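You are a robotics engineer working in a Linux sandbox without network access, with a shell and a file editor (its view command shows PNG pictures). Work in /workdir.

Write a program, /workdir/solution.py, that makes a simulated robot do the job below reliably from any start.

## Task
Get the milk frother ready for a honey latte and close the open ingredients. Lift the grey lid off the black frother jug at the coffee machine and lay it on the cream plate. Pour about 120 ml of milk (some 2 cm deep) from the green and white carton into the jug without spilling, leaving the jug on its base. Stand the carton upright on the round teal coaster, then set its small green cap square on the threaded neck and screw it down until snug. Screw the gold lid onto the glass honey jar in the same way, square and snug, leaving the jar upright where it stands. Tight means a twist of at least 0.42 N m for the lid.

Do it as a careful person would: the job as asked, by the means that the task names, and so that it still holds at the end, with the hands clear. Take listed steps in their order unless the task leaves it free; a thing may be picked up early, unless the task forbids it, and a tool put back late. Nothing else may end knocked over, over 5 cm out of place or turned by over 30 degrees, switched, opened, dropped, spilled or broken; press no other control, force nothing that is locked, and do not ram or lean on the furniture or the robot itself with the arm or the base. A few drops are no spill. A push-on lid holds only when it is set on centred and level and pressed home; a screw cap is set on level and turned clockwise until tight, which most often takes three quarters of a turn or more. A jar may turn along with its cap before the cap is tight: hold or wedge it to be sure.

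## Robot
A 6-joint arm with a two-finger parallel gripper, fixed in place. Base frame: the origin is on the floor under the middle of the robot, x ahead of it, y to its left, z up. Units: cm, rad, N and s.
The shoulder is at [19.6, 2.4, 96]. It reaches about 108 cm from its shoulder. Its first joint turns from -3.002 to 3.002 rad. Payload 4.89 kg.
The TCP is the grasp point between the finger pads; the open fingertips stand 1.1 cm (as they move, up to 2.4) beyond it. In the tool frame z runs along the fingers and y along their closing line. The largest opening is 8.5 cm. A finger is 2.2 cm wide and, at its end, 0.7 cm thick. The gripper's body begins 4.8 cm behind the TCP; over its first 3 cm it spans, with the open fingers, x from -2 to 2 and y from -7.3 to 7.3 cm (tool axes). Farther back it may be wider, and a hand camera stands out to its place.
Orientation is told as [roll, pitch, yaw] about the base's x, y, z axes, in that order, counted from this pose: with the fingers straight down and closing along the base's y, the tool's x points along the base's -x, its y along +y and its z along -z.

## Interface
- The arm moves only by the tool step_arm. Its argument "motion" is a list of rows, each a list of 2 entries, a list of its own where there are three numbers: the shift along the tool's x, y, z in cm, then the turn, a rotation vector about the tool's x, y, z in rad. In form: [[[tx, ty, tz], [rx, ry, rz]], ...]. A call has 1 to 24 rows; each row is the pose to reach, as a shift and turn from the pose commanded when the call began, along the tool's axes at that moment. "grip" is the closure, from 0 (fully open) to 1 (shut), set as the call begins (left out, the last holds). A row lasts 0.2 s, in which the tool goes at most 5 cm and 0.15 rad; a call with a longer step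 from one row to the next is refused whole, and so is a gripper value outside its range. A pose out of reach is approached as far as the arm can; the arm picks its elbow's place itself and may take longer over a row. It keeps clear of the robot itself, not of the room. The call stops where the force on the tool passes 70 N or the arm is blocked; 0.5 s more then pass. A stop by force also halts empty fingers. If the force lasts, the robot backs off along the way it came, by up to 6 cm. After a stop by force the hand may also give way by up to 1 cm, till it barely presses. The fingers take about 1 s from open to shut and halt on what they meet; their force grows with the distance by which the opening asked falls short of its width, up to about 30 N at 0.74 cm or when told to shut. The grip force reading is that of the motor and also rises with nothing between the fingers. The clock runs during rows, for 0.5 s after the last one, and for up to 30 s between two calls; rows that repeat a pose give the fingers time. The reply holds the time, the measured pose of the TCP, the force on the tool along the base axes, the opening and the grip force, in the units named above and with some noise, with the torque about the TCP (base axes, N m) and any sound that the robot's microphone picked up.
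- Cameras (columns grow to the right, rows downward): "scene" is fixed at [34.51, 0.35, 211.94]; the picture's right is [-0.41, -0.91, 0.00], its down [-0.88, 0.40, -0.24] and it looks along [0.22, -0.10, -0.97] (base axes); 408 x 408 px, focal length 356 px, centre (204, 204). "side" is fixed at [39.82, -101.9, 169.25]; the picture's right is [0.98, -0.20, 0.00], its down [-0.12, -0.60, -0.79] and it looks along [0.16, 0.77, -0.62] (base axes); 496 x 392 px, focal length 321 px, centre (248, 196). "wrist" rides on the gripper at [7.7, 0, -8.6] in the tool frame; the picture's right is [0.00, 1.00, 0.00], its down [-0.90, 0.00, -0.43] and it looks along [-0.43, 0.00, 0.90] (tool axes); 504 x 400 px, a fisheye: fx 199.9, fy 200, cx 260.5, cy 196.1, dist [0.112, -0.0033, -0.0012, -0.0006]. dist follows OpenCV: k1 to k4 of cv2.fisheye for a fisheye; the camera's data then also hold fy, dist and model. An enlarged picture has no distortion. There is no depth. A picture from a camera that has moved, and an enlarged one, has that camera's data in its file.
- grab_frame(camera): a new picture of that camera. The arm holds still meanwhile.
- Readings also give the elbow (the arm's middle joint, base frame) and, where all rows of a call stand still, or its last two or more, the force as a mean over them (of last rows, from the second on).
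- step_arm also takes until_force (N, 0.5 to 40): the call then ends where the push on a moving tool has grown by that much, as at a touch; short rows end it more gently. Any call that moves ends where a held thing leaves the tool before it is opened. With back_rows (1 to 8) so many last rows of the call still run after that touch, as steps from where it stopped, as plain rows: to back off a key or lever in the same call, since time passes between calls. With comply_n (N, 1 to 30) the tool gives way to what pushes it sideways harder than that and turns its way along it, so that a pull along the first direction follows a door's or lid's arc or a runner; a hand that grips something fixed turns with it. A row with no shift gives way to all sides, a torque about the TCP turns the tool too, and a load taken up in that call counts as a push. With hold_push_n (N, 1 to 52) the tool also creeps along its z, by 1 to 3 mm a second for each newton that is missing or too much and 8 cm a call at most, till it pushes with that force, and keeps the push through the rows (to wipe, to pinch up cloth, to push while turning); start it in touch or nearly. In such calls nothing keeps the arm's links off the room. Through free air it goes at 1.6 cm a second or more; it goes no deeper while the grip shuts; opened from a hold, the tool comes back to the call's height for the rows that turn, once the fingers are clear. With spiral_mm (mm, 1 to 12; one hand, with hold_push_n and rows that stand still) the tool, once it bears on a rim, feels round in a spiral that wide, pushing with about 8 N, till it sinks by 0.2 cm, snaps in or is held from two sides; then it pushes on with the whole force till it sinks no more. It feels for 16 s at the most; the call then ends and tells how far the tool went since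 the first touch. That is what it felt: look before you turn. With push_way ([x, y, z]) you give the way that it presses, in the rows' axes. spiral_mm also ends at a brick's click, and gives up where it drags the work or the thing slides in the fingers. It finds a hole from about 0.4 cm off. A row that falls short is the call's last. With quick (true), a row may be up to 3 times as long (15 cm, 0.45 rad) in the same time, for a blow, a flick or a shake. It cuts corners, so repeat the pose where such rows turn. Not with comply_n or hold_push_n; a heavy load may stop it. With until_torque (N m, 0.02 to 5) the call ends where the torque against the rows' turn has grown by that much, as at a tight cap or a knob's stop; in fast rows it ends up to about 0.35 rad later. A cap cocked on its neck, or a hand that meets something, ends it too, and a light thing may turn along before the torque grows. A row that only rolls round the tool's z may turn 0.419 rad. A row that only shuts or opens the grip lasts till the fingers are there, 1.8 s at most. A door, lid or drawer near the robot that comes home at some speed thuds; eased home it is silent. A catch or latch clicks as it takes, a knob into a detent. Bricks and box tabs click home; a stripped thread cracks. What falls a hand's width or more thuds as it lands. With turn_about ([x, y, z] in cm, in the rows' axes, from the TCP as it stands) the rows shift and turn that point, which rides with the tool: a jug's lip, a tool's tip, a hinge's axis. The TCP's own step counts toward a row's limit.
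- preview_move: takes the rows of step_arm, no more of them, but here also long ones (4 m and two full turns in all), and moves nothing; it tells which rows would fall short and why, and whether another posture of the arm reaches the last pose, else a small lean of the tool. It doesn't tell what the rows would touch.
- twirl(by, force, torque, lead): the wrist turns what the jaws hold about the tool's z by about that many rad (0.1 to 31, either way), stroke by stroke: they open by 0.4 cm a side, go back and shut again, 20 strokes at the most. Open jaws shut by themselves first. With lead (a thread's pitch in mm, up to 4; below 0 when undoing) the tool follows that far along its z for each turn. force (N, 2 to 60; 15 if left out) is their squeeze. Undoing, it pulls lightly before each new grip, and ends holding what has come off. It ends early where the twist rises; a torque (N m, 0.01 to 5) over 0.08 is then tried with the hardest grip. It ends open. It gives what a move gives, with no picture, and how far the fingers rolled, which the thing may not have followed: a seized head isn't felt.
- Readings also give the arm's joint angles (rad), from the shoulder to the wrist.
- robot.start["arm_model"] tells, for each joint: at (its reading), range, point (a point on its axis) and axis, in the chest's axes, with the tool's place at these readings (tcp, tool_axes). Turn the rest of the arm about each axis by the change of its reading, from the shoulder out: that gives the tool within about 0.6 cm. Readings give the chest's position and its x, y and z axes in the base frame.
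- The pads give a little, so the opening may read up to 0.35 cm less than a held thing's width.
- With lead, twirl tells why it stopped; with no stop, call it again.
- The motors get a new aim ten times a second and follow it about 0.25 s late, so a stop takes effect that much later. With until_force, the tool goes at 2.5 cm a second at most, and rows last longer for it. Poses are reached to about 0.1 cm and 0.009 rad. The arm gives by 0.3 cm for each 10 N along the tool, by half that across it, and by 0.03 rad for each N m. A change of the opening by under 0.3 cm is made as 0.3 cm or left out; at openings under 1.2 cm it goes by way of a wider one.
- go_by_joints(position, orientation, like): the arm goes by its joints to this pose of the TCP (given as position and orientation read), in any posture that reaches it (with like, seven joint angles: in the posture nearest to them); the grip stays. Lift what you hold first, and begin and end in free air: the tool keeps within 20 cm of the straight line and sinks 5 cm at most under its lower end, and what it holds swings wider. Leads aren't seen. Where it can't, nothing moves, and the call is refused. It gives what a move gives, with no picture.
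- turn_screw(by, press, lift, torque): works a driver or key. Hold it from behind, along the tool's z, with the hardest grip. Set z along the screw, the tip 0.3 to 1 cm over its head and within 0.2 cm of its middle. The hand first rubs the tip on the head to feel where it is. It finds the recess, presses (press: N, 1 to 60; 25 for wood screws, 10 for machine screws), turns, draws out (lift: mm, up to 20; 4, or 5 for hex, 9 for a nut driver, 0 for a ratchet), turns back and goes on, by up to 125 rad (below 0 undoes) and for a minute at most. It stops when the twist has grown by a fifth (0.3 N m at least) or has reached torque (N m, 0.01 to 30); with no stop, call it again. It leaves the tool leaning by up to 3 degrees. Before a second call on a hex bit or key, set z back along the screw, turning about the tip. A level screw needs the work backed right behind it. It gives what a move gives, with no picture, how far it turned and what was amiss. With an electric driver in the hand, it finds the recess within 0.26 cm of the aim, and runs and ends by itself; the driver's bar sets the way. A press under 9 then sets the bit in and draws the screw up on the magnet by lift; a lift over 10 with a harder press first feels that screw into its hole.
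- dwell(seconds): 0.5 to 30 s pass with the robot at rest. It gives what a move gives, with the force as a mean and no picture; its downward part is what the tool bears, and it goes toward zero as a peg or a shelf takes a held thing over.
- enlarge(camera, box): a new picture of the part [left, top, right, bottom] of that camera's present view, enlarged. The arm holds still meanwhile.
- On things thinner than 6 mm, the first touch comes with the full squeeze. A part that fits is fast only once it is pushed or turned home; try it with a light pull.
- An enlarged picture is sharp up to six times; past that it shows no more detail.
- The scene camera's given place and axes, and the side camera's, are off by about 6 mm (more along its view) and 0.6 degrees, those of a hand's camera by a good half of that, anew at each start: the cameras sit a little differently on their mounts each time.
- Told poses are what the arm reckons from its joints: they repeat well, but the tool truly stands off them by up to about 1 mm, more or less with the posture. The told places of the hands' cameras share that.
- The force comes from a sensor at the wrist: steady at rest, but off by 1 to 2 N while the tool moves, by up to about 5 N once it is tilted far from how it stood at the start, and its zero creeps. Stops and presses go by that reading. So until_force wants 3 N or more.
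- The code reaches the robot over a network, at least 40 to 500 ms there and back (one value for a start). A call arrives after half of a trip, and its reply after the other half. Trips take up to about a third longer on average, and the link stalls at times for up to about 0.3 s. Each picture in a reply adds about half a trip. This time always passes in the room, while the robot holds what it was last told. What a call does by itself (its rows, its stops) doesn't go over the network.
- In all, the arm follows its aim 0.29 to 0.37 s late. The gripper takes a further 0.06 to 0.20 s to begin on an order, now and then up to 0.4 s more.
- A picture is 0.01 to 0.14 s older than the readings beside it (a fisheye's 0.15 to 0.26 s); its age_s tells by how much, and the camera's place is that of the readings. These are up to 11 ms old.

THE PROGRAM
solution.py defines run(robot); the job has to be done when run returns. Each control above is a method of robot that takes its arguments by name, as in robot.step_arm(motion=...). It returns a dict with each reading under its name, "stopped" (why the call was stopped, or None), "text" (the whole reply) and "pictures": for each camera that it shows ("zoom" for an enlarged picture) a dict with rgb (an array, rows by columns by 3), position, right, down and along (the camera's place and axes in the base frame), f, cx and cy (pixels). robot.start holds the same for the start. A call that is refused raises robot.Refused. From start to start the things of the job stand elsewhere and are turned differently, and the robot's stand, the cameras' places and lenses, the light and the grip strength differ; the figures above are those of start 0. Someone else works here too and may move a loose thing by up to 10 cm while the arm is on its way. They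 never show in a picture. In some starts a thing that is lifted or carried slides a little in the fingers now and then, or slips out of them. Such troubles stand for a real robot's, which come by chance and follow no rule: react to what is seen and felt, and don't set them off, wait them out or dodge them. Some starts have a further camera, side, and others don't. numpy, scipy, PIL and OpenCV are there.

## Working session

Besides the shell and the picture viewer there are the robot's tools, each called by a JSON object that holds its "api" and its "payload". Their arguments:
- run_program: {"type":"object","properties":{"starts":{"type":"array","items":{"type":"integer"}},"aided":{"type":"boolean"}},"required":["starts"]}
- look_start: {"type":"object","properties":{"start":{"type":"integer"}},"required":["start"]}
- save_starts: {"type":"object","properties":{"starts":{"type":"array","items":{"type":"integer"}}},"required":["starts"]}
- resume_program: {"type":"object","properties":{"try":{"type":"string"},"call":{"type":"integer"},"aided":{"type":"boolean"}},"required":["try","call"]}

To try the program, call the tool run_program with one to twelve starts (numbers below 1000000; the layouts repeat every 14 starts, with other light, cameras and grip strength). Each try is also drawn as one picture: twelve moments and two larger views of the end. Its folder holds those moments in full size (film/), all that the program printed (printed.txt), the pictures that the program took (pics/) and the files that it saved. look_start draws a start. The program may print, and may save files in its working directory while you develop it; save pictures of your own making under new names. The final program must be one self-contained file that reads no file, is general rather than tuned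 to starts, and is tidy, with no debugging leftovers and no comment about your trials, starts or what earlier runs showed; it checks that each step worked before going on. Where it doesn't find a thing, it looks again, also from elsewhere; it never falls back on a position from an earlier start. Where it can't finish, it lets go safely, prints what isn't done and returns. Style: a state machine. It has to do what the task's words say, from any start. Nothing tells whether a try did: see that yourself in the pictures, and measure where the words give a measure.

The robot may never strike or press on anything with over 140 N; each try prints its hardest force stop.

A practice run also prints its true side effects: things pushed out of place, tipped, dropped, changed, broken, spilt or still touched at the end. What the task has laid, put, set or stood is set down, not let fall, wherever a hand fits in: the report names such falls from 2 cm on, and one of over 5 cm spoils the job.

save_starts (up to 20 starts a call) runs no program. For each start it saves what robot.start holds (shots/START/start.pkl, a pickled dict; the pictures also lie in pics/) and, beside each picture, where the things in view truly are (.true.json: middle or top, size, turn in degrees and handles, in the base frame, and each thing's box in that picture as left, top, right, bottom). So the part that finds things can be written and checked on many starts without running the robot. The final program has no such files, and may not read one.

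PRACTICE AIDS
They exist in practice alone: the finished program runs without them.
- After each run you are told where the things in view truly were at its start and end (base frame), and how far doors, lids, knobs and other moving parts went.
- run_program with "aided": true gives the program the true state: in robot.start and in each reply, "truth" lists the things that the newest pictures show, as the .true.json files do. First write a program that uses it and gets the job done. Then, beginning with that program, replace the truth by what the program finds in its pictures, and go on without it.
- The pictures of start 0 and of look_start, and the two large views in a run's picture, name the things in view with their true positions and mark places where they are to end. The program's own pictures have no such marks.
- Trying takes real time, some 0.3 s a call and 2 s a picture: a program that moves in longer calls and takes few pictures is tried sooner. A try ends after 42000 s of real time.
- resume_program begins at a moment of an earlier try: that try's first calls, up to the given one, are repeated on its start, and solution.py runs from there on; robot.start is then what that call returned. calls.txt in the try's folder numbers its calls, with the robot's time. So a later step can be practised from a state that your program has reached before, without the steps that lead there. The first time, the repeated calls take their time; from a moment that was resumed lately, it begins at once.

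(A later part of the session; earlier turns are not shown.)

```bash
cd /workdir; cat dev/milk.py dev/skills.py
```

```text
# ---------------------------------------------------------------- milk

DOSE, LEAST, MOST = 120.0, 100.0, 145.0    # ml
MILK_WEIGHT = 0.0101                 # N for each ml
JUG_BORE, JUG_DEPTH = 4.17, 11.95
CARTON_HALF, CARTON_BODY, CARTON_HEIGHT, SPOUT_BORE = 3.45, 21.8, 23.3, 0.94
CARTON_TARE = 0.3                    # N
FLOW = 0.012                         # ml/s, times the excess (ml that stand over the lip) to the power of 1.5
SPARE = 95.0                         # excess that is left at the end, so that the stream never thins to a dribble
HEAD, TAIL = 0.7, 1.3                # s of full flow that tipping forward and tipping back are worth


def retained(tilt):
    """Milk (ml) that stays under the lip of the carton at this tilt."""
    heights = np.linspace(0, CARTON_BODY, 100)
    dry = SPOUT_BORE - (CARTON_HEIGHT - heights) / math.tan(tilt)
    inside = CARTON_HALF - 0.05
    return np.clip(inside - dry, 0, 2 * inside).mean() * CARTON_BODY * 2 * inside


def tilt_for(volume):
    tilts = np.radians(np.arange(45.0, 100.0, 0.25))
    return float(np.interp(-volume, [-retained(tilt) for tilt in tilts], tilts))


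def excess_after(excess, seconds):
    return (excess ** -0.5 + FLOW * seconds / 2) ** -2


def time_to_pour(excess, volume):
    return 2 * (max(excess - volume, 30.0) ** -0.5 - excess ** -0.5) / FLOW


def likely_excess(expected, times, weights):
    """The excess at the beginning that best explains how the weight has fallen since."""
    trials = expected + np.arange(-60.0, 61.0)
    miss = np.array(weights) / MILK_WEIGHT - excess_after(trials[:, None], np.array(times))
    return trials[(len(times) * miss.var(axis=1) / 3.0 ** 2 + ((trials - expected) / 20.0) ** 2).argmin()]


def milk_in_jug(view, rim):
    """Milk (ml) in the jug, from where its surface meets the far wall."""
    depths = np.arange(6.0, JUG_DEPTH + 1.0, 0.03)
    away = math.atan2(*(rim - view.position)[1::-1])
    spokes = np.array([heading(away + angle) for angle in np.linspace(-0.5, 0.5, 41)])
    rgb, _ = view.sample(rim + JUG_BORE * spokes[:, None] - depths[:, None] * UP)
    change = abs(ndimage.gaussian_filter1d(lightness(rgb), 2.5, axis=1, order=1))
    depth = depths[(change / (change + 0.01)).mean(axis=0).argmax()]
    return math.pi * JUG_BORE ** 2 * max(JUG_DEPTH - depth, 0.0)


# ---------------------------------------------------------------- finding, holding and setting down

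LOOKOUTS = ([((50, -42, 134), 0.0), ((56, -22, 134), 0.0), ((56, 0, 134), 0.0), ((66, 4, 130), 1.4)],
            [((60, 0, 128), -1.2), ((66, -20, 126), 0.6), ((44, -16, 130), -1.4), ((52, -46, 126), -0.9)])
LOOSE = ("carton", "jar", "plate", "coaster", "gold lid", "cap")
SWING_PITCH = 0.7                    # from this pitch on, the wrist can swing the hand all the way round
AZIMUTHS = np.arange(0, 2 * math.pi, math.pi / 16)


class Hold(NamedTuple):
    """A thing in the fingers: how it was taken, and how it has slid since."""
    name: str
    opening: float
    grasp: Stance
    origin: np.ndarray               # the thing's place when it was taken
    view: View                       # how it looked then
    drop: float = 0.0
    lean: float = 0.0                # about the fingers' closing line

    @property
    def pitch(self):
        """The pitch of the hand at which the thing is upright."""
        return self.grasp.pitch - self.lean

    def slid(self, points):
        """Where points of the thing have gone, with the hand as it stood at the grasp."""
        position, axes = self.grasp.pose
        return position + (points - self.drop * UP - position) @ turn(self.lean * axes[:, 1]).T

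    def in_hand(self, points):
        position, axes = self.grasp.pose
        return (self.slid(points) - position) @ axes

    def stance_for(self, place, azimuth):
        """The stance that brings the thing to a place."""
        return stance_at(place - hand(azimuth, self.pitch) @ self.in_hand(self.origin), azimuth, self.pitch)


class Worker:
    """The arm and its camera, with what is known of the things on the worktop."""

    def __init__(self, robot):
        self.arm = Arm(robot)
        self.eyes = Eyes(self.arm)
        self.places = {}
        self.hold = None

    @property
    def held(self):
        return self.hold and self.hold.name

    @property
    def pitch(self):
        return self.hold.pitch if self.hold else DOWNWARD

    # ------------------------------------------------------------ getting about

    def obstacles(self, *ignored):
        posts = [[place[0], place[1], KINDS[name].radius, place[2] + KINDS[name].rise]
                 for name, place in self.places.items() if name not in ignored and name != self.held]
        boxes = coffee_corner(self.places["jug"]) if "jug" in self.places else []
        load = ()
        if self.hold:
            centres, size = KINDS[self.held].balls(self.hold.origin)
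            load = [np.r_[centre, size] for centre in self.hold.in_hand(centres)]
        return Obstacles(posts + [MAST], boxes, self.arm.opening, load)

    def travel(self, goal):
        """Go by a free way, with a wide berth round the things where there is room for it."""
        start, obstacles = self.arm.stance, self.obstacles()
        way = obstacles.widened([start.pose, goal.pose]).route(start, goal) or obstacles.route(start, goal) \
            or obstacles.route(start, goal, SWING_PITCH) or obstacles.route(start, goal, SWING_PITCH, 1.0)
        if not way:
            raise Trouble("there is no free way for the arm")
        self.arm.go(*way)

    def facings(self, azimuth=None):
        """All azimuths, the nearest to this one (or to the present one) first."""
        azimuth = self.arm.stance.azimuth if azimuth is None else azimuth
        return sorted(azimuth + wrap(AZIMUTHS), key=lambda other: abs(other - azimuth))

    def hover(self, target, height, lead=0.0, facing=None):
        """Go to a place with a good view: about `height` over the target and `lead` beyond it.

        The carton in the hand hides what is straight ahead, so it is held off to one side.
        """
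        facings = self.facings(facing)
        sides, lowest = ((16, -16), height) if self.held == "carton" else ((0,), 5)
        trials = sorted((abs(short) + abs(lower) + 4 * abs(azimuth - facings[0]), azimuth, short, lower, side)
                        for azimuth in facings for short in (-4, 0, 4, 8, 12, 16, 20) for lower in (-8, -4, 0, 4, 8)
                        for side in sides if height - lower >= lowest)
        options = ([stance_at(target + turn(azimuth * UP) @ [lead - short, side, height - lower], azimuth, self.pitch)]
                   for _, azimuth, short, lower, side in trials)
        self.travel(self.obstacles().choose(options)[0])

    def descend(self, stance):
        """The last stretch to a grasp, on which nothing may be touched."""
        if self.arm.feel(stance.position - self.arm.aim[0], 6.0, 0.45):
            raise Trouble("something is in the way of the fingers")

    def back_off(self):
        """Lift what is held; with an empty hand, draw the fingers back."""
        way = UP if self.hold else -self.arm.axes[:, 2]
        for length in (8.0, 5.0, 3.0):
            if solve_arm(self.arm.position + (length + 1) * way, self.arm.axes):
                self.arm.shift(length * way)
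                return

    def get_clear(self):
        if self.obstacles().room([self.arm.stance.pose]) < 2.0:
            self.back_off()

    # ------------------------------------------------------------ finding things

    def search(self, name, views):
        """The best place for a thing in these views, at the height where it was and on the worktop, or None."""
        kind = KINDS[name]
        levels = {self.places[name][2], COUNTER + kind.depth} if name in self.places else {kind.floor + kind.depth}
        best, least = None, 1.1
        for level in levels:
            for point, score in candidates(name, views[3:] if name == "jug lid" else views, WORKTOP, level):
                fit = max((fit_outline(view, point, kind.edges, 1.5) for view in views), key=lambda fit: fit.support)
                if score + fit.support > least:
                    best, least = fit.centre, score + fit.support
        return best

    def survey(self, names):
        """Look over the whole worktop for these things, from further places if one doesn't show."""
        views = []
        for lookouts in LOOKOUTS:
            for position, azimuth in lookouts:
                lookout = stance_at(np.array(position, float), azimuth, self.pitch)
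                if self.obstacles().room([lookout.pose]) > 1.0:
                    self.travel(lookout)
                views.append(self.eyes.view())
            found = {name: self.search(name, views) for name in names}
            self.places.update({name: place for name, place in found.items() if place is not None})
            names = [name for name in names if found[name] is None]
            if not names:
                return
        raise Trouble("not found: " + ", ".join(names))

    def review(self, view):
        """Follow the loose things that this view shows to have been moved."""
        for name in self.places.keys() & set(LOOSE) - {self.held}:
            place, kind = self.places[name], KINDS[name]
            if fit_outline(view, place, kind.edges, 1.0).support < SURE:
                for point, score in candidates(name, [view], around(place, 13 + kind.radius), place[2]):
                    fit = fit_outline(view, point, kind.edges, 1.5)
                    if score > 0.7 and fit.support > 0.8 and gap(fit.centre, place) < 13:
                        self.places[name] = fit.centre
                        break

    def spot(self, name):
        """Measure a thing from here, searching round where it was; tells whether it was seen."""
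        kind = KINDS[name]
        view = self.eyes.view()
        self.review(view)
        guesses = [self.places[name]]
        if kind.score:
            guesses += [point for point, _ in candidates(name, [view], around(guesses[0], 15), guesses[0][2])]
        for guess in guesses:
            fit = self.eyes.measure(guess, kind.edges, 1.5)
            if fit.support > SURE:
                self.places[name] = fit.centre
                return True
        return False

    def locate(self, name, height, lead=0.0, facing=None):
        """Measure a thing from close by; where it doesn't show, look from other sides and then everywhere."""
        misses = 0
        for _ in range(7):
            place = self.places[name]
            self.hover(place, height + 6 * (misses % 3), lead, facing)
            if self.spot(name):
                if gap(place, self.places[name]) < 2.5:
                    return self.places[name]
                continue
            misses += 1
            facing = self.arm.stance.azimuth + 2.0
            if misses == 3 and KINDS[name].score:
                self.survey([name])
        raise Trouble(f"the {name} can't be seen")

    def confirm(self, name):
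        """A last look before touching a thing: it has to be where it was."""
        fit = self.eyes.measure(self.places[name], KINDS[name].edges)
        if fit.support < SURE:
            raise Trouble(f"the {name} is no longer where it was")
        self.places[name] = fit.centre
        return fit.centre

    # ------------------------------------------------------------ holding things

    def take_hold(self, name, width):
        """The fingers have been shut on a thing, which they have drawn to their middle: check that and note it."""
        if abs(self.arm.opening - width) > 0.4 or self.arm.squeeze < 10:
            self.arm.grip(width + 2.5)
            raise Trouble(f"the fingers missed the {name}")
        across = self.arm.axes[:, 1]
        origin = self.places[name] - across * (across @ (self.places[name] - self.arm.position))
        view = self.eyes.view() if name == "carton" else self.eyes.zoom(origin, KINDS[name].radius + 1.0)
        self.hold = Hold(name, self.arm.opening, self.arm.stance, origin, view)

    def held_place(self):
        return self.arm.position + self.arm.axes @ self.hold.in_hand(self.hold.origin)

    def holding(self):
        return abs(self.arm.opening - self.hold.opening) < 0.6 and self.arm.squeeze > 4

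    def check_hold(self):
        if not self.holding():
            raise Trouble(f"the {self.held} has left the fingers")

    def release(self, margin=3.0):
        self.places[self.held] = self.held_place()
        opening, self.hold = self.hold.opening + margin, None
        self.arm.grip(opening)

    def carry_over(self, place, facing, *under):
        """Bring the held thing over a place; gives the azimuth with which it is to be set down there."""
        rests = [self.hold.stance_for(place, azimuth) for azimuth in self.facings(facing)]
        above = self.obstacles(*under).choose([rest.shifted(rise * UP), rest, rest.shifted(-rise * rest.pose[1][:, 2])]
                                              for rise in (7.5, 4.0) for rest in rests)[0]
        self.travel(above)
        self.check_hold()
        return above.azimuth

    def set_down(self, place, azimuth):
        """Lower the held thing until it stands at a place, let go and draw back."""
        name = self.held
        self.arm.go(self.hold.stance_for(place + 3.5 * UP, azimuth), stride=2.0)
        for _ in range(3):
            touched = self.arm.feel((place[2] - 2.0 - self.held_place()[2]) * UP, 4.5)
            self.check_hold()
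            if self.held_place()[2] < place[2] + 0.8:
                break
        if not touched or self.held_place()[2] > place[2] + 2.0:
            raise Trouble(f"the {name} found no footing where it should")
        self.release()
        self.places[name][2] = place[2]
        self.back_off()
```

```bash
cd /workdir; cat dev/core.py
```

```text
"""Gets a milk frother ready, then closes the milk carton and the honey jar.

A state machine (Job) goes through the steps. Everything is found with the wrist camera, and looked
at again just before it is touched. Lengths are in cm, angles in rad, forces in N.
"""
import collections
import contextlib
import copy
import heapq
import math
from typing import Callable, NamedTuple

import cv2
import numpy as np
from scipy import ndimage
from scipy.spatial.transform import Rotation

COUNTER = 91.5                       # height of the worktop
WORKTOP = (28.0, 104.0, -78.0, 32.0)  # the part of it that is searched: x from, to, y from, to
TRAVEL = 124.0                       # TCP height that clears everything loose on the worktop
OPEN = 8.52                          # largest opening of the fingers
UP = np.array([0.0, 0.0, 1.0])
DOWNWARD = math.pi / 2               # pitch of a hand that points straight down


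class Trouble(Exception):
    """A step did not work out; the state machine decides what to do about it."""


# ---------------------------------------------------------------- geometry

def turn(vector):
    return Rotation.from_rotvec(vector).as_matrix()


def heading(azimuth):
    return np.array([math.cos(azimuth), math.sin(azimuth), 0.0])


def hand(azimuth, pitch=DOWNWARD):
    """Tool axes of a hand that faces `azimuth` and points `pitch` below the horizontal."""
    return turn([0, 0, azimuth]) @ turn([0, pitch - DOWNWARD, 0]) @ np.diag([-1.0, 1.0, -1.0])


def at(xy, z):
    return np.array([xy[0], xy[1], z], float)


def gap(a, b):
    """Distance of two places on the floor plan."""
    return math.hypot(a[0] - b[0], a[1] - b[1])


def wrap(angle, period=2 * math.pi):
    return (angle + period / 2) % period - period / 2


def tip_reach(opening):
    """How far the fingertips stand beyond the TCP: they swing on 5.7 cm links."""
    return math.sqrt(5.7 ** 2 - (opening / 2 - 0.55) ** 2) - 3.24


class Stance(NamedTuple):
    """A pose of the tool in which the fingers close along a level line."""
    position: np.ndarray
    azimuth: float
    pitch: float = DOWNWARD

    @property
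    def pose(self):
        return self.position, hand(self.azimuth, self.pitch)

    def shifted(self, shift):
        return self._replace(position=self.position + shift)

    def toward(self, other, part):
        return Stance(*(mine + part * (theirs - mine) for mine, theirs in zip(self, other)))

    def span(self, other):
        """Distance and turn to another stance."""
        return (np.linalg.norm(other.position - self.position),
                math.hypot(other.azimuth - self.azimuth, other.pitch - self.pitch))

    def line(self, other, stride=4.0, swing=0.125):
        """Poses on the way to another stance, easing in and out."""
        length, angle = self.span(other)
        count = math.ceil(max(length / stride, angle / swing)) + 2
        speed = np.minimum(np.minimum(np.arange(1, count + 1), np.arange(count, 0, -1)), 2.0)
        return [self.toward(other, part).pose for part in np.cumsum(speed) / speed.sum()]


# ---------------------------------------------------------------- the arm's shape

SHOULDER = np.array([6.0, 0.0, 96.0])
MAST = [-8.5, -16.5, 2.5, 250.0]     # the robot's own mast: x, y, radius, top
JOINT_LOW = np.array([-1.8, -1.6, 0.2, -1.1, 0.3, -2.98])
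JOINT_HIGH = np.array([2.9, 1.9, 2.78, 4.7, 2.47, 2.98])
HAND_BALLS = np.array([             # x, y, z, radius in the tool frame, without the fingers
    [0, 0, -6.9, 2.2], [0, 0, -12, 4.0], [0, 0, -16, 4.0], [0, 0, -20, 4.0], [0, 0, -24.2, 5.2],
    [8.0, 0, -9.9, 2.1], [5.0, 0, -11.2, 1.2], [-4.3, 0, -10.2, 2.7]])


def solve_arm(position, axes):
    """Joint angles and link balls (x, y, z, radius) for a tool pose, or None if out of reach."""
    wrist = position - 24.2 * axes[:, 2] - SHOULDER
    spread = math.hypot(wrist[0], wrist[1])
    if spread < 17:
        return None
    q1 = math.atan2(wrist[1], wrist[0]) - math.asin(13.4 / spread)
    out, across = heading(q1), heading(q1 + math.pi / 2)
    link = np.cross(axes[:, 2], across)
    link /= np.linalg.norm(link) + 1e-9
    hub = wrist - 10.0 * link - 12.7 * across
    ahead, above = hub @ out, hub[2]
    bend = (ahead ** 2 + above ** 2 - 42.5 ** 2 - 39.2 ** 2) / (2 * 42.5 * 39.2)
    if abs(bend) > 1:
        return None
    q3 = math.acos(bend)
    q2 = math.atan2(ahead, above) - math.atan2(39.2 * math.sin(q3), 42.5 + 39.2 * bend)
    q4 = q2 + q3 - math.atan2(-link[2], link @ out)
    q5 = math.acos(np.clip(axes[:, 2] @ across, -1, 1))
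    q6 = math.atan2(-axes[:, 0] @ np.cross(axes[:, 2], link), -axes[:, 0] @ link)
    elbow = 42.5 * (math.sin(q2) * out + math.cos(q2) * UP) + 0.7 * across
    corner = wrist - 10.0 * link
    balls = [np.r_[SHOULDER + hub + (elbow - hub) * k, 5.0] for k in (0, 0.2, 0.4, 0.6, 0.8, 1)]
    balls += [np.r_[SHOULDER + p, 5.2] for p in (corner, (corner + hub) / 2, (corner + wrist) / 2)]
    balls += [np.r_[SHOULDER + 13.1 * across + elbow * k, 6.2] for k in (0.6, 0.8, 1)]
    return np.array([q1, q2, q3, q4, q5, q6]), np.array(balls)


def outward(place):
    """The azimuth from the robot to a place."""
    return math.atan2(place[1], place[0] - SHOULDER[0])


def wrist_azimuth(place):
    """The azimuth of a hand that points down over a place, with the last joint at zero."""
    return outward(place) - math.asin(13.4 / max(gap(place, SHOULDER), 17.0))


def stance_at(position, azimuth, pitch=DOWNWARD):
    """A stance whose azimuth is counted so that the last joint stays within half a turn of zero."""
    solved = solve_arm(position, hand(azimuth, pitch))
    rough = solved[0][0] - solved[0][5] if solved else 0.0
    return Stance(position, rough + wrap(azimuth - rough), pitch)


class Obstacles:
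    """Upright cylinders (x, y, radius, top) and boxes (low corner, high corner) that the arm must miss."""

    def __init__(self, posts, boxes, opening, load):
        self.posts = np.array(posts, float).reshape(-1, 4)
        self.boxes = np.array(boxes, float).reshape(-1, 2, 3)
        half = opening / 2
        fingers = [[0, side * y, z, r] for side in (-1, 1)
                   for y, z, r in ((half + 0.4, 0.4, 1.3), (half + 1.3, -2.8, 2.0), (5.3, -7.0, 2.2))]
        self.hand = np.vstack([HAND_BALLS, fingers, np.reshape(load, (-1, 4))])
        self.load = slice(len(HAND_BALLS) + len(fingers), None)

    def distance(self, balls):
        centre, radius = balls[:, None, :3], balls[:, 3:]
        outside = np.maximum(self.boxes[:, 0] - centre, centre - self.boxes[:, 1])
        beside = np.linalg.norm(centre[..., :2] - self.posts[:, :2], axis=2) - self.posts[:, 2]
        over = centre[..., 2] - self.posts[:, 3]
        to_boxes = np.linalg.norm(np.maximum(outside, 0), axis=2)
        to_posts = np.hypot(np.maximum(beside, 0), np.maximum(over, 0))
        return float((np.hstack([to_boxes, to_posts]) - radius).min(initial=99.0))

    def room(self, poses, least=-99.0):
        """Free room round the arm along the poses; -99 if one is out of reach or has less than `least`."""
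        room = 99.0
        for position, axes in poses:
            solved = solve_arm(position, axes)
            if solved is None or np.any(solved[0] < JOINT_LOW) or np.any(solved[0] > JOINT_HIGH):
                return -99.0
            links = solved[1]
            balls = np.c_[position + self.hand[:, :3] @ axes.T, self.hand[:, 3]]
            load = balls[self.load, None]
            to_arm = np.linalg.norm(load[..., :3] - links[:, :3], axis=2) - load[..., 3] - links[:, 3]
            room = min(room, (links[:, 2] - links[:, 3]).min() - COUNTER, to_arm.min(initial=99.0),
                       self.distance(np.vstack([links, balls])))
            if room < least:
                return -99.0
        return room

    def widened(self, poses):
        """The same obstacles, with each post up to 10 cm wider where that takes no room from these poses."""
        wide = copy.deepcopy(self)
        room = min(self.room(poses), 2.8)
        for post in wide.posts:
            for extra in (4.0, 3.0, 3.0):
                post[2] += extra
                if wide.room(poses) < room - 0.01:
                    post[2] -= extra
        return wide

    def choose(self, options, ample=3.0, least=0.3):
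        """The first of the options (each a list of stances) with ample room, else the roomiest."""
        best = None
        for stances in options:
            poses = [stances[0].pose] + [pose for a, b in zip(stances, stances[1:]) for pose in a.line(b, 4.0, 0.3)]
            room = self.room(poses, least)
            if room >= ample:
                return stances
            if room > least:
                best, least = stances, room
        if best is None:
            raise Trouble("there is no room for the hand")
        return best

    def route(self, start, goal, pitch=0.0, margin=2.8):
        """The stances of a short, free way: straight, or over stops that are higher up, nearer to the robot
        and at least as steep as `pitch`. None if there is no such way."""
        needed = min(margin, max(self.room([start.pose]), 0.0), self.room([goal.pose])) - 0.3
        if needed < -0.5:
            return None
        stops = [goal]
        for base in (start, goal, start.toward(goal, 0.5)):
            inward = -heading(outward(base.position))
            for back in (0, 8, 18):
                for height in {max(base.position[2], z) for z in (0, 108, 114, 120, TRAVEL + 2, 132)}:
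                    position = at(base.position + back * inward, height)
                    stops += [Stance(position, end.azimuth, max(end.pitch, pitch)) for end in (start, goal)]
        stops = [stop for stop in stops if self.room([stop.pose]) >= needed]

        def cost(a, b):
            length, angle = a.span(b)
            return length + 8 * angle + 8

        def extend(way, here, spent):
            for index, stop in enumerate(stops):
                total = spent + cost(here, stop)
                heapq.heappush(queue, (total + (cost(stop, goal) if index else 0), total, way + (index,)))

        queue, reached = [], set()
        extend((), start, 0.0)
        while queue:
            _, spent, way = heapq.heappop(queue)
            here, before = stops[way[-1]], stops[way[-2]] if len(way) > 1 else start
            if way[-1] in reached or self.room(before.line(here, 3.0), needed) < needed:
                continue
            if way[-1] == 0:
                return [stops[index] for index in way]
            reached.add(way[-1])
            extend(way, here, spent)
        return None


def coffee_corner(jug):
    """Boxes round the drawer stand, coffee machine, wall and shelf, which stand about the jug."""
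    x, y = jug[:2]
    return [[[x - 11.5, y - 6.5, COUNTER], [x + 28, y + 24, 99.5]],
            [[x - 6.0, y + 8.5, COUNTER], [x + 27, y + 24, 131.5]],
            [[x - 40, y + 22.5, 0], [x + 40, y + 60, 250]],
            [[x - 33, y + 6.3, 155], [x + 30, y + 24, 180]],
            [[x + 32, y - 150, 0], [x + 60, y + 24, 250]]]


# ---------------------------------------------------------------- moving

GIVE = 0.045                         # how far the tool stays behind its aim for each newton that it pushes


class Arm:
    """Moves given as poses in the base frame; keeps the latest readings."""

    def __init__(self, robot):
        self.robot = robot
        self.note(robot.start)
        self.aim = self.position, self.axes      # the commanded pose, from which rows count

    def note(self, reply):
        self.reply = reply
        self.position = np.array(reply["position"], float)
        self.axes = Rotation.from_euler("xyz", reply["orientation"]).as_matrix() @ hand(0)
        self.joints = np.delete(np.array(reply["joint angles"], float), 2)
        self.opening, self.squeeze, self.clock = reply["width"], reply["grip_force"], reply["clock"]

    @property
    def stance(self):
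        """The present stance, its azimuth counted through whole turns as the last joint has made them."""
        rough = self.joints[0] - self.joints[5]
        azimuth = rough + wrap(math.atan2(-self.axes[0, 1], self.axes[1, 1]) - rough)
        return Stance(self.position, azimuth, math.atan2(-self.axes[2, 2], self.axes[:, 2] @ heading(azimuth)))

    def move(self, poses, **options):
        """One call of step_arm, a pose a row; tells why it stopped early, if it did."""
        position, axes = self.aim
        rows = [[(axes.T @ (goal - position)).tolist(), Rotation.from_matrix(axes.T @ turned).as_rotvec().tolist()]
                for goal, turned in poses]
        self.note(self.robot.step_arm(motion=rows, **options))
        stopped = self.reply["stopped"]
        position, axes = poses[-1]
        shift, lean = self.position - position, Rotation.from_matrix(self.axes @ axes.T).as_rotvec()
        on_course = not stopped and np.linalg.norm(shift) < 0.25 and np.linalg.norm(lean) < 0.025
        trust = 0.25 if on_course else 1.0
        self.aim = position + trust * shift, turn(trust * lean) @ axes
        if "hold_push_n" in options and not stopped:
            self.aim = self.position + GIVE * options["hold_push_n"] * self.axes[:, 2], self.aim[1]
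        return stopped

    def follow(self, poses):
        """Go through the poses, one a row; a stop on the way is trouble."""
        while poses:
            count = len(poses) if len(poses) <= 22 else min(22, len(poses) - 4)
            stopped = self.move(poses[:count])
            if stopped:
                raise Trouble("the arm was " + stopped)
            poses = poses[count:]

    def go(self, *stances, stride=4.0):
        """Go in straight lines through the stances."""
        poses = [pose for a, b in zip((self.stance,) + stances, stances) for pose in a.line(b, stride)]
        self.follow(poses + poses[-1:])
        length, angle = self.stance.span(stances[-1])
        if length > 1.0 or angle > 0.06:
            raise Trouble("the arm fell short of its aim")

    def shift(self, shift, stride=1.5):
        """A short, straight move that may end early."""
        poses = self.stance.line(self.stance.shifted(shift), stride)
        self.move(poses + poses[-1:])

    def feel(self, shift, force, stride=0.25):
        """Creep along a shift until something pushes back; tells whether it did."""
        count = min(24, max(2, math.ceil(np.linalg.norm(shift) / stride)))
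        position, axes = self.aim
        return bool(self.move([(position + shift * (k + 1) / count, axes) for k in range(count)], until_force=force))

    def twist(self, count, step, **options):
        """Rows that each roll the tool clockwise by `step`."""
        position, axes = self.aim
        return self.move([(position, axes @ turn([0, 0, step * (k + 1)])) for k in range(count)], **options)

    def rest(self, count=2, **options):
        self.twist(count, 0.0, **options)

    def relax(self):
        """End a push, staying in place."""
        self.move([(self.position, self.axes)] * 2)

    def grip(self, opening):
        self.rest(grip=min(1.0, max(0.0, 1 - opening / OPEN)))

    def weight(self):
        """Downward force on the tool at rest."""
        self.rest()
        return -self.reply["mean force"][2]

    def weigh(self):
        """The same as a mean after moves up and down, since the sensor's error changes with each move."""
        weights = []
        for shift in (1.0, -1.0, 1.0, -1.0):
            self.shift(shift * UP)
            weights.append(self.weight())
        return np.mean(weights)
```

```bash
cd /workdir; cat dev/cam.py dev/vis.py dev/fit.py dev/things.py; cat dev/debug.py dev/nopour.py
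```

```text
# ---------------------------------------------------------------- pictures

class View:
    """A picture with its camera, whose told place is corrected by `shift`; `part` is the box of an enlarged one."""

    def __init__(self, picture, shift=0.0, part=None):
        self.picture, self.shift, self.part = picture, shift, part
        self.rgb = np.asarray(picture["rgb"], np.float32) / 255
        self.axes = np.array([picture["right"], picture["down"], picture["along"]], float).T
        self.position = np.array(picture["position"], float) + shift
        self.focal = np.array([picture["f"], picture.get("fy", picture["f"])])
        self.centre = np.array([picture["cx"], picture["cy"]])
        self.bend = picture["dist"] if picture.get("model") == "fisheye" else None

    def pixels(self, points):
        local = (np.asarray(points, float) - self.position) @ self.axes
        if self.bend is None:
            return self.centre + self.focal * local[..., :2] / np.maximum(local[..., 2:], 1e-3)
        off = np.linalg.norm(local[..., :2], axis=-1, keepdims=True) + 1e-9
        angle = np.arctan2(off, local[..., 2:])
        bent = angle * (1 + sum(k * np.minimum(angle, 1.5) ** (2 * n + 2) for n, k in enumerate(self.bend)))
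        return self.centre + self.focal * bent * local[..., :2] / off

    def sample(self, points):
        """Colours (0 to 1) seen at a 2-D array of points, and where the picture shows them."""
        where = (self.pixels(points) - 0.5).astype(np.float32)
        u, v = where[..., 0], where[..., 1]
        height, width = self.rgb.shape[:2]
        shown = (u > 1) & (u < width - 2) & (v > 1) & (v < height - 2)
        if self.bend is not None:
            shown &= np.hypot(u - self.centre[0], v - self.centre[1]) < 0.48 * width
        return cv2.remap(self.rgb, u, v, cv2.INTER_LINEAR, borderMode=cv2.BORDER_REPLICATE), shown

    def box(self, middle, radius):
        """The square of the picture that holds a ball."""
        seen = self.pixels(middle + radius * np.vstack([np.eye(3), -np.eye(3)]))
        height, width = self.rgb.shape[:2]
        half = np.clip(np.ptp(seen, axis=0).max() / 2, 20, height / 2)
        u, v = np.clip(self.pixels(middle), half, [width - half, height - half])
        return [int(u - half), int(v - half), int(u + half), int(v + half)]


def greenness(rgb):
    return (rgb[..., 1] - np.maximum(rgb[..., 0], rgb[..., 2])) / (rgb[..., 1] + 0.08)


def tealness(rgb):
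    return (np.minimum(rgb[..., 1], rgb[..., 2]) - rgb[..., 0]) / (rgb.max(axis=-1) + 0.08)


def goldness(rgb):
    red, green, blue = np.moveaxis(rgb, -1, 0)
    return (green - blue - 1.5 * np.maximum(abs(red - 1.12 * green) - 0.12 * green, 0)) / (red + 0.08)


def redness(rgb):
    return (rgb[..., 0] - rgb[..., 1:].max(axis=-1)) / (rgb[..., 0] + 0.08)


def whiteness(rgb):
    return rgb.min(axis=-1)


def lightness(rgb):
    return 0.5 * np.log(rgb.mean(axis=-1) + 0.05)


def yellowness(rgb):
    return rgb[..., :2].min(axis=-1)


def vivid_green(rgb):
    return 2 * (rgb[..., 1] - np.maximum(rgb[..., 0], rgb[..., 2]))


def mint(rgb):
    return tealness(rgb) + lightness(rgb)


def lack_of(cue):
    return lambda rgb: -cue(rgb)


def ramp(value, low, high):
    return np.clip((value - low) / (high - low), 0, 1)


class Plan:
    """A level patch of the room, as a grid on which pictures are laid."""

    def __init__(self, bounds, height, cell):
        self.cell = cell
        x, y = np.meshgrid(np.arange(bounds[0], bounds[1], cell), np.arange(bounds[2], bounds[3], cell),
                           indexing="ij")
        self.points = np.dstack([x, y, np.full(x.shape, height)])

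    def offsets(self, reach):
        span = np.arange(-math.ceil(reach / self.cell), math.ceil(reach / self.cell) + 1) * self.cell
        return np.meshgrid(span, span, indexing="ij")

    def ring_mean(self, values, inner, outer):
        radius = np.hypot(*self.offsets(outer))
        ring = ((radius >= inner) & (radius <= outer)).astype(np.float32)
        return cv2.filter2D(values.astype(np.float32), -1, ring / ring.sum(), borderType=cv2.BORDER_REPLICATE)

    def circle_score(self, values, radius, faint):
        """How well the edges run along a circle of this radius round each cell (0 to 1)."""
        smooth = ndimage.gaussian_filter(values, 0.8)
        edge = np.gradient(smooth, axis=0) + 1j * np.gradient(smooth, axis=1)
        way = edge ** 2 / (abs(edge) ** 2 + faint ** 2)
        x, y = self.offsets(radius + 3 * self.cell)
        ring = np.exp(-((np.hypot(x, y) - radius) / self.cell) ** 2)
        wanted = np.exp(2j * np.arctan2(y, x)) * ring / ring.sum()
        return sum(cv2.filter2D(part(way).astype(np.float32), -1, part(wanted).astype(np.float32),
                                borderType=cv2.BORDER_CONSTANT) for part in (np.real, np.imag))

    def peaks(self, score, least, count=3):
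        """The best separate places of a score, as (point, score)."""
        found = []
        score = score.copy()
        while len(found) < count and score.max() > least:
            cell = np.unravel_index(score.argmax(), score.shape)
            found.append((self.points[cell].copy(), float(score[cell])))
            score[np.linalg.norm(self.points - self.points[cell], axis=2) < 4] = -1
        return found


def disc_score(cue, low, high, radius):
    """Score of a plain disc that stands out from what lies round it."""
    def score(plan, rgb):
        like = ramp(cue(rgb), low, high)
        return plan.ring_mean(like, 0, 0.9 * radius) - plan.ring_mean(like, 1.1 * radius + 0.5, 1.3 * radius + 1.5)
    return score


def plate_score(plan, rgb):
    white = whiteness(rgb)
    like = ramp(white / max(np.percentile(white, 98), 0.6), 0.7, 0.9)
    contrast = plan.ring_mean(like, 6.5, 9.0) - plan.ring_mean(like, 10.0, 11.5)
    return 0.5 * contrast + 0.7 * plan.circle_score(lightness(rgb), 9.4, 0.02)


def carton_score(plan, rgb):
    green = ramp(greenness(rgb), 0.05, 0.2)
    return np.minimum(plan.ring_mean(green, 2.2, 3.2), 1 - plan.ring_mean(green, 0, 1.5)) \
        - 0.7 * plan.ring_mean(green, 5.2, 6.2)


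def jar_score(plan, rgb):
    honey = plan.ring_mean(ramp(redness(rgb), 0.1, 0.35), 0, 2.2)
    collar = yellowness(rgb)
    ring = ramp(plan.ring_mean(collar, 2.45, 2.95) - plan.ring_mean(collar, 1.5, 2.2), 0, 0.3)
    return np.sqrt(np.maximum(honey, 0) * ring)


def jug_score(plan, rgb):
    light = lightness(rgb)
    dark = 1 - ramp(plan.ring_mean(rgb.max(axis=-1), 0, 4.0), 0.6, 0.85)
    contrast = plan.ring_mean(light, 3.0, 4.2) - plan.ring_mean(light, 4.9, 5.6)
    return plan.circle_score(light, 4.55, 0.012) * dark + 0.6 * np.clip(contrast, -0.25, 0.15)


class Edge(NamedTuple):
    """A level circle round a thing's axis, across which `cue` falls on the way out."""
    radius: float
    height: float                    # above the thing's reference height
    cue: Callable
    near: float = 0.0                # the arc that shows, in rad from the side next to the camera
    far: float = math.pi
    either: bool = False             # the cue may as well rise


class Fit(NamedTuple):
    centre: np.ndarray
    support: float                   # share of the outline that was seen
    growth: float                    # by what part it looks too large


def edge_strength(view, centre, edge, offsets):
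    """Spokes of an edge's arc, and how sharply the cue falls at each offset along each spoke."""
    angles = np.linspace(-math.pi, math.pi, 72, endpoint=False) + math.pi / 72
    angles = angles[(abs(angles) >= edge.near) & (abs(angles) <= edge.far)]
    angles += math.atan2(*(view.position - centre)[1::-1])
    spokes = np.array([heading(angle) for angle in angles])
    rgb, shown = view.sample(centre + edge.height * UP + spokes[:, None] * (edge.radius + offsets)[:, None])
    fall = -ndimage.gaussian_filter1d(edge.cue(rgb), 2.0, axis=1, order=1) * shown
    return spokes, abs(fall) if edge.either else fall


def fit_outline(view, guess, edges, reach):
    """Finds a round thing within `reach` of the guess."""
    centre = np.array(guess, float)
    size = max(edge.radius for edge in edges)
    pixel = np.linalg.norm(view.position - centre) / view.focal[0]
    cell = max(size / 100, pixel / 2)

    span = np.arange(-reach, reach + cell, 2 * cell)
    shifts = np.dstack(np.meshgrid(span, span)).reshape(-1, 2)
    votes = np.zeros(len(shifts))
    for edge in edges:
        offsets = np.arange(-1.5 * reach, 1.5 * reach + cell, cell)
        spokes, strength = edge_strength(view, centre, edge, offsets)
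        strength = ndimage.maximum_filter1d(strength / (abs(strength) + 0.02), 5, axis=1)
        along = shifts @ spokes[:, :2].T
        out = along + np.sqrt(np.maximum(edge.radius ** 2 - (shifts ** 2).sum(axis=1)[:, None] + along ** 2, 0))
        index = np.clip(np.rint((out - edge.radius - offsets[0]) / cell).astype(int), 0, len(offsets) - 1)
        votes += strength[np.arange(len(spokes)), index].sum(axis=1)
    centre[:2] += shifts[votes.argmax()]

    offsets = np.arange(-12, 13) * cell
    for _ in range(3):
        found = [edge_strength(view, centre, edge, offsets) for edge in edges]
        radii = np.hstack([np.full(len(part[0]), edge.radius) for part, edge in zip(found, edges)])
        spokes, strength = np.vstack([part[0] for part in found]), np.vstack([part[1] for part in found])
        strength = np.maximum(strength, 0) * np.exp(-(offsets / (8 * cell)) ** 2)
        crest = np.maximum(strength - 0.7 * strength.max(axis=1, keepdims=True), 0) + 1e-12
        out = crest @ offsets / crest.sum(axis=1)
        clear = strength.max(axis=1) > 0.008
        model = np.c_[spokes[:, :2], radii / size]
        miss = out
        for _ in range(6):
            weight = clear / (1 + (miss / (1.5 * cell)) ** 2)
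            weighted = model.T * weight
            fit = np.linalg.solve(weighted @ model + np.diag([0.1, 0.1, 1]), weighted @ out)
            miss = out - model @ fit
        centre[:2] += fit[:2]
    support = np.mean(clear & (abs(miss) < 2 * cell) & (abs(fit[2]) < 6 * cell))
    return Fit(centre, float(support), fit[2] / size)


def fit_height(view, guess, edge):
    """How far over the guess a round thing stands."""
    heights = np.arange(-1.5, 1.5, 0.02)
    offsets = np.arange(-8, 9) * edge.radius / 100
    strength = np.array([edge_strength(view, guess + height * UP, edge, offsets)[1][:, 6:11].mean(axis=1)
                         for height in heights])
    return heights[ndimage.gaussian_filter1d((strength / (abs(strength) + 0.02)).mean(axis=1), 2).argmax()]


def square_yaw(view, centre, half):
    """Turn of the green, level square round `centre`, within a quarter turn."""
    yaws = np.arange(0, math.pi / 2, 0.01)
    along = np.linspace(-0.8 * half, 0.8 * half, 15)[:, None]
    score = np.zeros(len(yaws))
    for side in range(4):
        out = np.array([heading(yaw + side * math.pi / 2) for yaw in yaws])[:, None]
        for beyond in (-0.3, -0.15, 0.15, 0.3):
            rgb, _ = view.sample(centre + (half + beyond) * out + along * np.cross(UP, out))
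            score -= np.sign(beyond) * ramp(greenness(rgb), 0, 0.3).mean(axis=1)
    return yaws[ndimage.gaussian_filter1d(score, 3, mode="wrap").argmax()]


def face_contrast(view, foot, azimuth, half):
    """How clearly both upright edges of a box show where they should, on the face that looks against `azimuth`."""
    beyond = np.arange(-1.2, 1.21, 0.08)
    middle = foot - half * heading(azimuth) + np.arange(1.0, 20.0, 0.25)[:, None, None] * UP
    contrasts = []
    for side in (-math.pi / 2, math.pi / 2):
        rgb, _ = view.sample(middle + (half + beyond[:, None]) * heading(azimuth + side))
        change = np.linalg.norm(ndimage.gaussian_filter1d(np.log(rgb + 0.05), 1.0, axis=1, order=1), axis=2)
        profile = np.percentile(change, 25, axis=0)
        contrasts.append(profile[abs(beyond) < 0.4].max() / (np.median(profile) + 0.01))
    return min(contrasts)


def markings(view, points):
    """The fine pattern that a picture shows on a grid of points."""
    rgb, shown = view.sample(points)
    light = lightness(rgb)
    return (cv2.GaussianBlur(light, (0, 0), 2.0) - cv2.GaussianBlur(light, (0, 0), 8.0)) * shown


# ---------------------------------------------------------------- the things

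class Kind(NamedTuple):
    """How a thing looks. Its place is the point of its axis at the height of its main outline."""
    depth: float                     # of its underside below that point
    rise: float                      # of its top over that point
    radius: float                    # of the upright cylinder that holds the thing
    edges: list
    score: Callable = None           # finds it in a picture laid on a Plan
    cell: float = 0.25
    sunk: float = 0.0                # how far that Plan lies under the point
    floor: float = COUNTER           # height of what it stands on at first

    def balls(self, place):
        """Centres and radius of balls that fill the thing."""
        size = self.radius / 2
        lowest = size - self.depth
        heights = np.linspace(lowest, max(lowest, self.rise - size), math.ceil((self.depth + self.rise) / self.radius))
        return np.array([place + 1.1 * size * heading(k * math.pi / 3) + height * UP
                         for height in heights for k in range(6)]), size


KINDS = {
    "carton": Kind(23.3, 0.4, 4.9, [Edge(1.6, -1.03, whiteness, 0, 2.2), Edge(1.06, 0, whiteness, 2.75),
                                    Edge(0.935, 0, lack_of(whiteness), 0, 0.9)], carton_score, 0.3, 1.4),
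    "jar": Kind(8.4, 1.8, 3.6, [Edge(2.99, 0, yellowness), Edge(2.68, 0, lack_of(yellowness), 1.2)],
                jar_score, 0.25, -0.3),
    "gold lid": Kind(1.5, 0.0, 3.1, [Edge(2.98, 0, yellowness)], disc_score(goldness, 0.15, 0.3, 3.05), 0.3),
    "cap": Kind(1.0, 0.1, 1.4, [Edge(1.29, 0, vivid_green, 1.7), Edge(1.35, -0.95, vivid_green, 0, 1.3)],
                disc_score(greenness, 0.08, 0.22, 1.35), 0.25, 0.1),
    "plate": Kind(1.9, 0.4, 9.5, [Edge(9.45, 0, whiteness)], plate_score, 0.5),
    "coaster": Kind(0.8, 0.0, 5.0, [Edge(4.97, 0, mint)], disc_score(tealness, 0.1, 0.3, 5.0), 0.4),
    "jug lid": Kind(0.8, 2.9, 4.6, [Edge(4.58, 0, lightness, either=True), Edge(1.22, 2.65, lack_of(lightness), 0.9)],
                    jug_score, floor=COUNTER + 24.7),
    "jug": Kind(25.3, 0.0, 5.3, [Edge(4.45, 0, lightness, 0, 2.6), Edge(4.2, 0, lack_of(lightness), 1.0)]),
}
SURE = 0.65                          # share of an outline that has to show for a thing to count as seen


def candidates(name, views, bounds, level):
    """Likely places of a thing, as (point, score): what the two best of the views agree on."""
    kind = KINDS[name]
    plan = Plan(bounds, level - kind.sunk, kind.cell)
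    scores = []
    for view in views:
        rgb, shown = view.sample(plan.points)
        rgb[~shown] = 0.25
        scores.append(kind.score(plan, rgb) * shown)
    return [(at(point, level), score) for point, score in plan.peaks(np.sort(scores, axis=0)[-2:].mean(axis=0), 0.25)]


def around(place, reach):
    return place[0] - reach, place[0] + reach, place[1] - reach, place[1] + reach


class Eyes:
    """The wrist camera."""

    def __init__(self, arm):
        self.arm = arm
        self.mount = np.zeros(3)     # how far it truly sits from its told place, in the tool's axes
        self.lens = View(arm.robot.start["pictures"]["wrist"])
        self.lens_pose = arm.position, arm.axes

    def view(self, part=None):
        """A new picture, or an enlarged one of a part of it."""
        if part:
            picture = self.arm.robot.enlarge(camera="wrist", box=part)["pictures"]["zoom"]
        else:
            picture = self.arm.robot.grab_frame(camera="wrist")["pictures"]["wrist"]
        return View(picture, self.arm.axes @ self.mount, part)

    def zoom(self, middle, radius):
        position, axes = self.lens_pose
        in_hand = self.arm.axes.T @ (middle - self.arm.position) - self.mount
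        return self.view(self.lens.box(position + axes @ in_hand, radius))

    def repeat(self, view):
        """The same picture anew, as if the hand had not moved: what it holds fast shows in the same place."""
        return View(dict(view.picture, rgb=self.view(view.part).picture["rgb"]), view.shift, view.part)

    def measure(self, guess, edges, reach=1.2):
        size = max(edge.radius for edge in edges)
        return fit_outline(self.zoom(guess, 1.1 * size + reach), guess, edges, reach)

    def calibrate(self, shots, guess, edges):
        """Sets the mount so that (picture, tool axes) taken at several turns of the hand agree on one thing."""
        mount = self.mount.copy()
        for _ in range(3):
            views = [View(picture, axes @ mount) for picture, axes in shots]
            fits = [fit_outline(view, guess, edges, 1.4) for view in views]
            model = np.vstack([np.c_[np.eye(2), -axes[:2, :2]] for _, axes in shots])
            seen = np.hstack([fit.centre[:2] for fit in fits])
            solved = np.linalg.lstsq(model, seen, rcond=None)[0]
            mount += np.r_[solved[2:], np.mean([fit.growth * (view.position[2] - guess[2])
                                                for fit, view in zip(fits, views)])]
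            guess = at(solved, guess[2])
        if min(fit.support for fit in fits) < SURE or abs(model @ solved - seen).max() > 0.12:
            raise Trouble("the views from several sides don't agree")
        self.mount = mount
        return guess




# ======== dev only
import pickle, traceback, inspect, time
def snapshot(job):
    snap=copy.deepcopy({a:b for a,b in job.__dict__.items() if a not in('arm','eyes','hold') and not callable(b)}); snap['mount']=job.eyes.mount.copy()
    h=job.hold; snap['held']=job.held
    snap['hold']=h and dict(name=h.name,opening=h.opening,grasp=tuple(h.grasp),origin=h.origin.copy(),drop=h.drop,lean=h.lean,n=h.view.picture.get('n'),shift=h.view.shift,part=h.view.part)
    return snap
class Spy:
    def __init__(s, robot):
        s._r=robot; s.start=robot.start; s.Refused=robot.Refused; s.truth={}; s.rec=[]; s.state='-'; s.n=0; s.job=None; s._t(robot.start)
    def _t(s,d):
        for t in d.get('truth',[]):
            n=t['name']
            if n=='lid': n='gold' if max(t['size'])>4 else 'cap'
            s.truth[n]=t
    def __getattr__(s,name):
        f=getattr(s._r,name)
        def call(**k):
            snap=snapshot(s.job)
            d=f(**k); s.n+=1; s._t(d)
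            fr=inspect.currentframe().f_back; by=[]
            while fr and len(by)<6: by.append(fr.f_code.co_name); fr=fr.f_back
            by=by[:1]+[b for b in by[1:] if b not in('zoom','follow','rest')]+['-']*3
            if by[1]=='twist' and by[2] in('grip','weight'): del by[1]
            e=dict(n=s.n,snap=snap,state=s.state,call=name,by=by,args=k,reply={a:b for a,b in d.items() if a not in('truth','pictures')},truth={n:s.truth[n] for n in TN.values() if n in s.truth})
            if name in('grab_frame','enlarge'):
                pic=list(d['pictures'].values())[0]; pic['n']=s.n
                p=dict(pic); p['rgb']=cv2.imencode('.png',p['rgb'])[1]; e['pic']=p; a=s.job.arm; e['tcp']=a.position; e['axes']=a.axes; e['mount']=s.job.eyes.mount.copy(); e['places']={a:b.copy() for a,b in s.job.places.items()}
            s.rec.append(e); return d
        return call
TN={'carton':'milk carton','jar':'preserve jar','gold lid':'gold','cap':'cap','plate':'side plate','coaster':'coaster','jug lid':'frother lid','jug':'frother jug'}
LOG=[]
def log(*a): LOG.append(' '.join(str(x) for x in a))
def spy_on(job,spy):
    import functools
    def wrapst(n):
        f=getattr(job,n)
        @functools.wraps(f)
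        def g():
            spy.state=n; t=time.process_time()
            try: return f()
            except Exception as e:
                log('  !!',n,repr(e),'@',[(x.name,x.lineno) for x in traceback.extract_tb(e.__traceback__)][1:4]); raise
            finally:
                err=' '.join('%s %.2f'%(k,gap(p,spy.truth[TN[k]]['centre'])) for k,p in job.places.items() if TN[k] in spy.truth and k!=job.held and gap(p,spy.truth[TN[k]]['centre'])>0.5)
                log(n,'call',spy.n,'t %.0f'%job.arm.clock,'cpu %.1f'%(time.process_time()-t),err)
        setattr(job,n,g)
    for n in STATES: wrapst(n)
STATES='find_things calibrate_camera take_jug_lid lay_jug_lid check_jug_lid take_carton pour stand_carton check_carton check_milk take_cap screw_cap take_gold_lid screw_gold_lid tighten_gold_lid recover give_up withdraw'.split()
def run(robot):
    spy=Spy(robot); job=Job(spy); spy.job=job; spy_on(job,spy)
    try: job.run()
    except Exception as e: log(traceback.format_exc()); print('CRASH',repr(e))
    save(job,spy)
def save(job,spy):
    print('S %.0f carton %.0f t %.0f'%(job.strength or 0,job.in_carton or 0,job.arm.clock))
    open('log.txt','w').write('\n'.join(LOG)+'\n'); pickle.dump(dict(rec=spy.rec),open('rec.pkl','wb'))
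Job.meter=lambda self,wanted: 0
def tilt_for(volume): return 0.95-volume*1e-4
def milk_in_jug(view,rim): return 120.0
```

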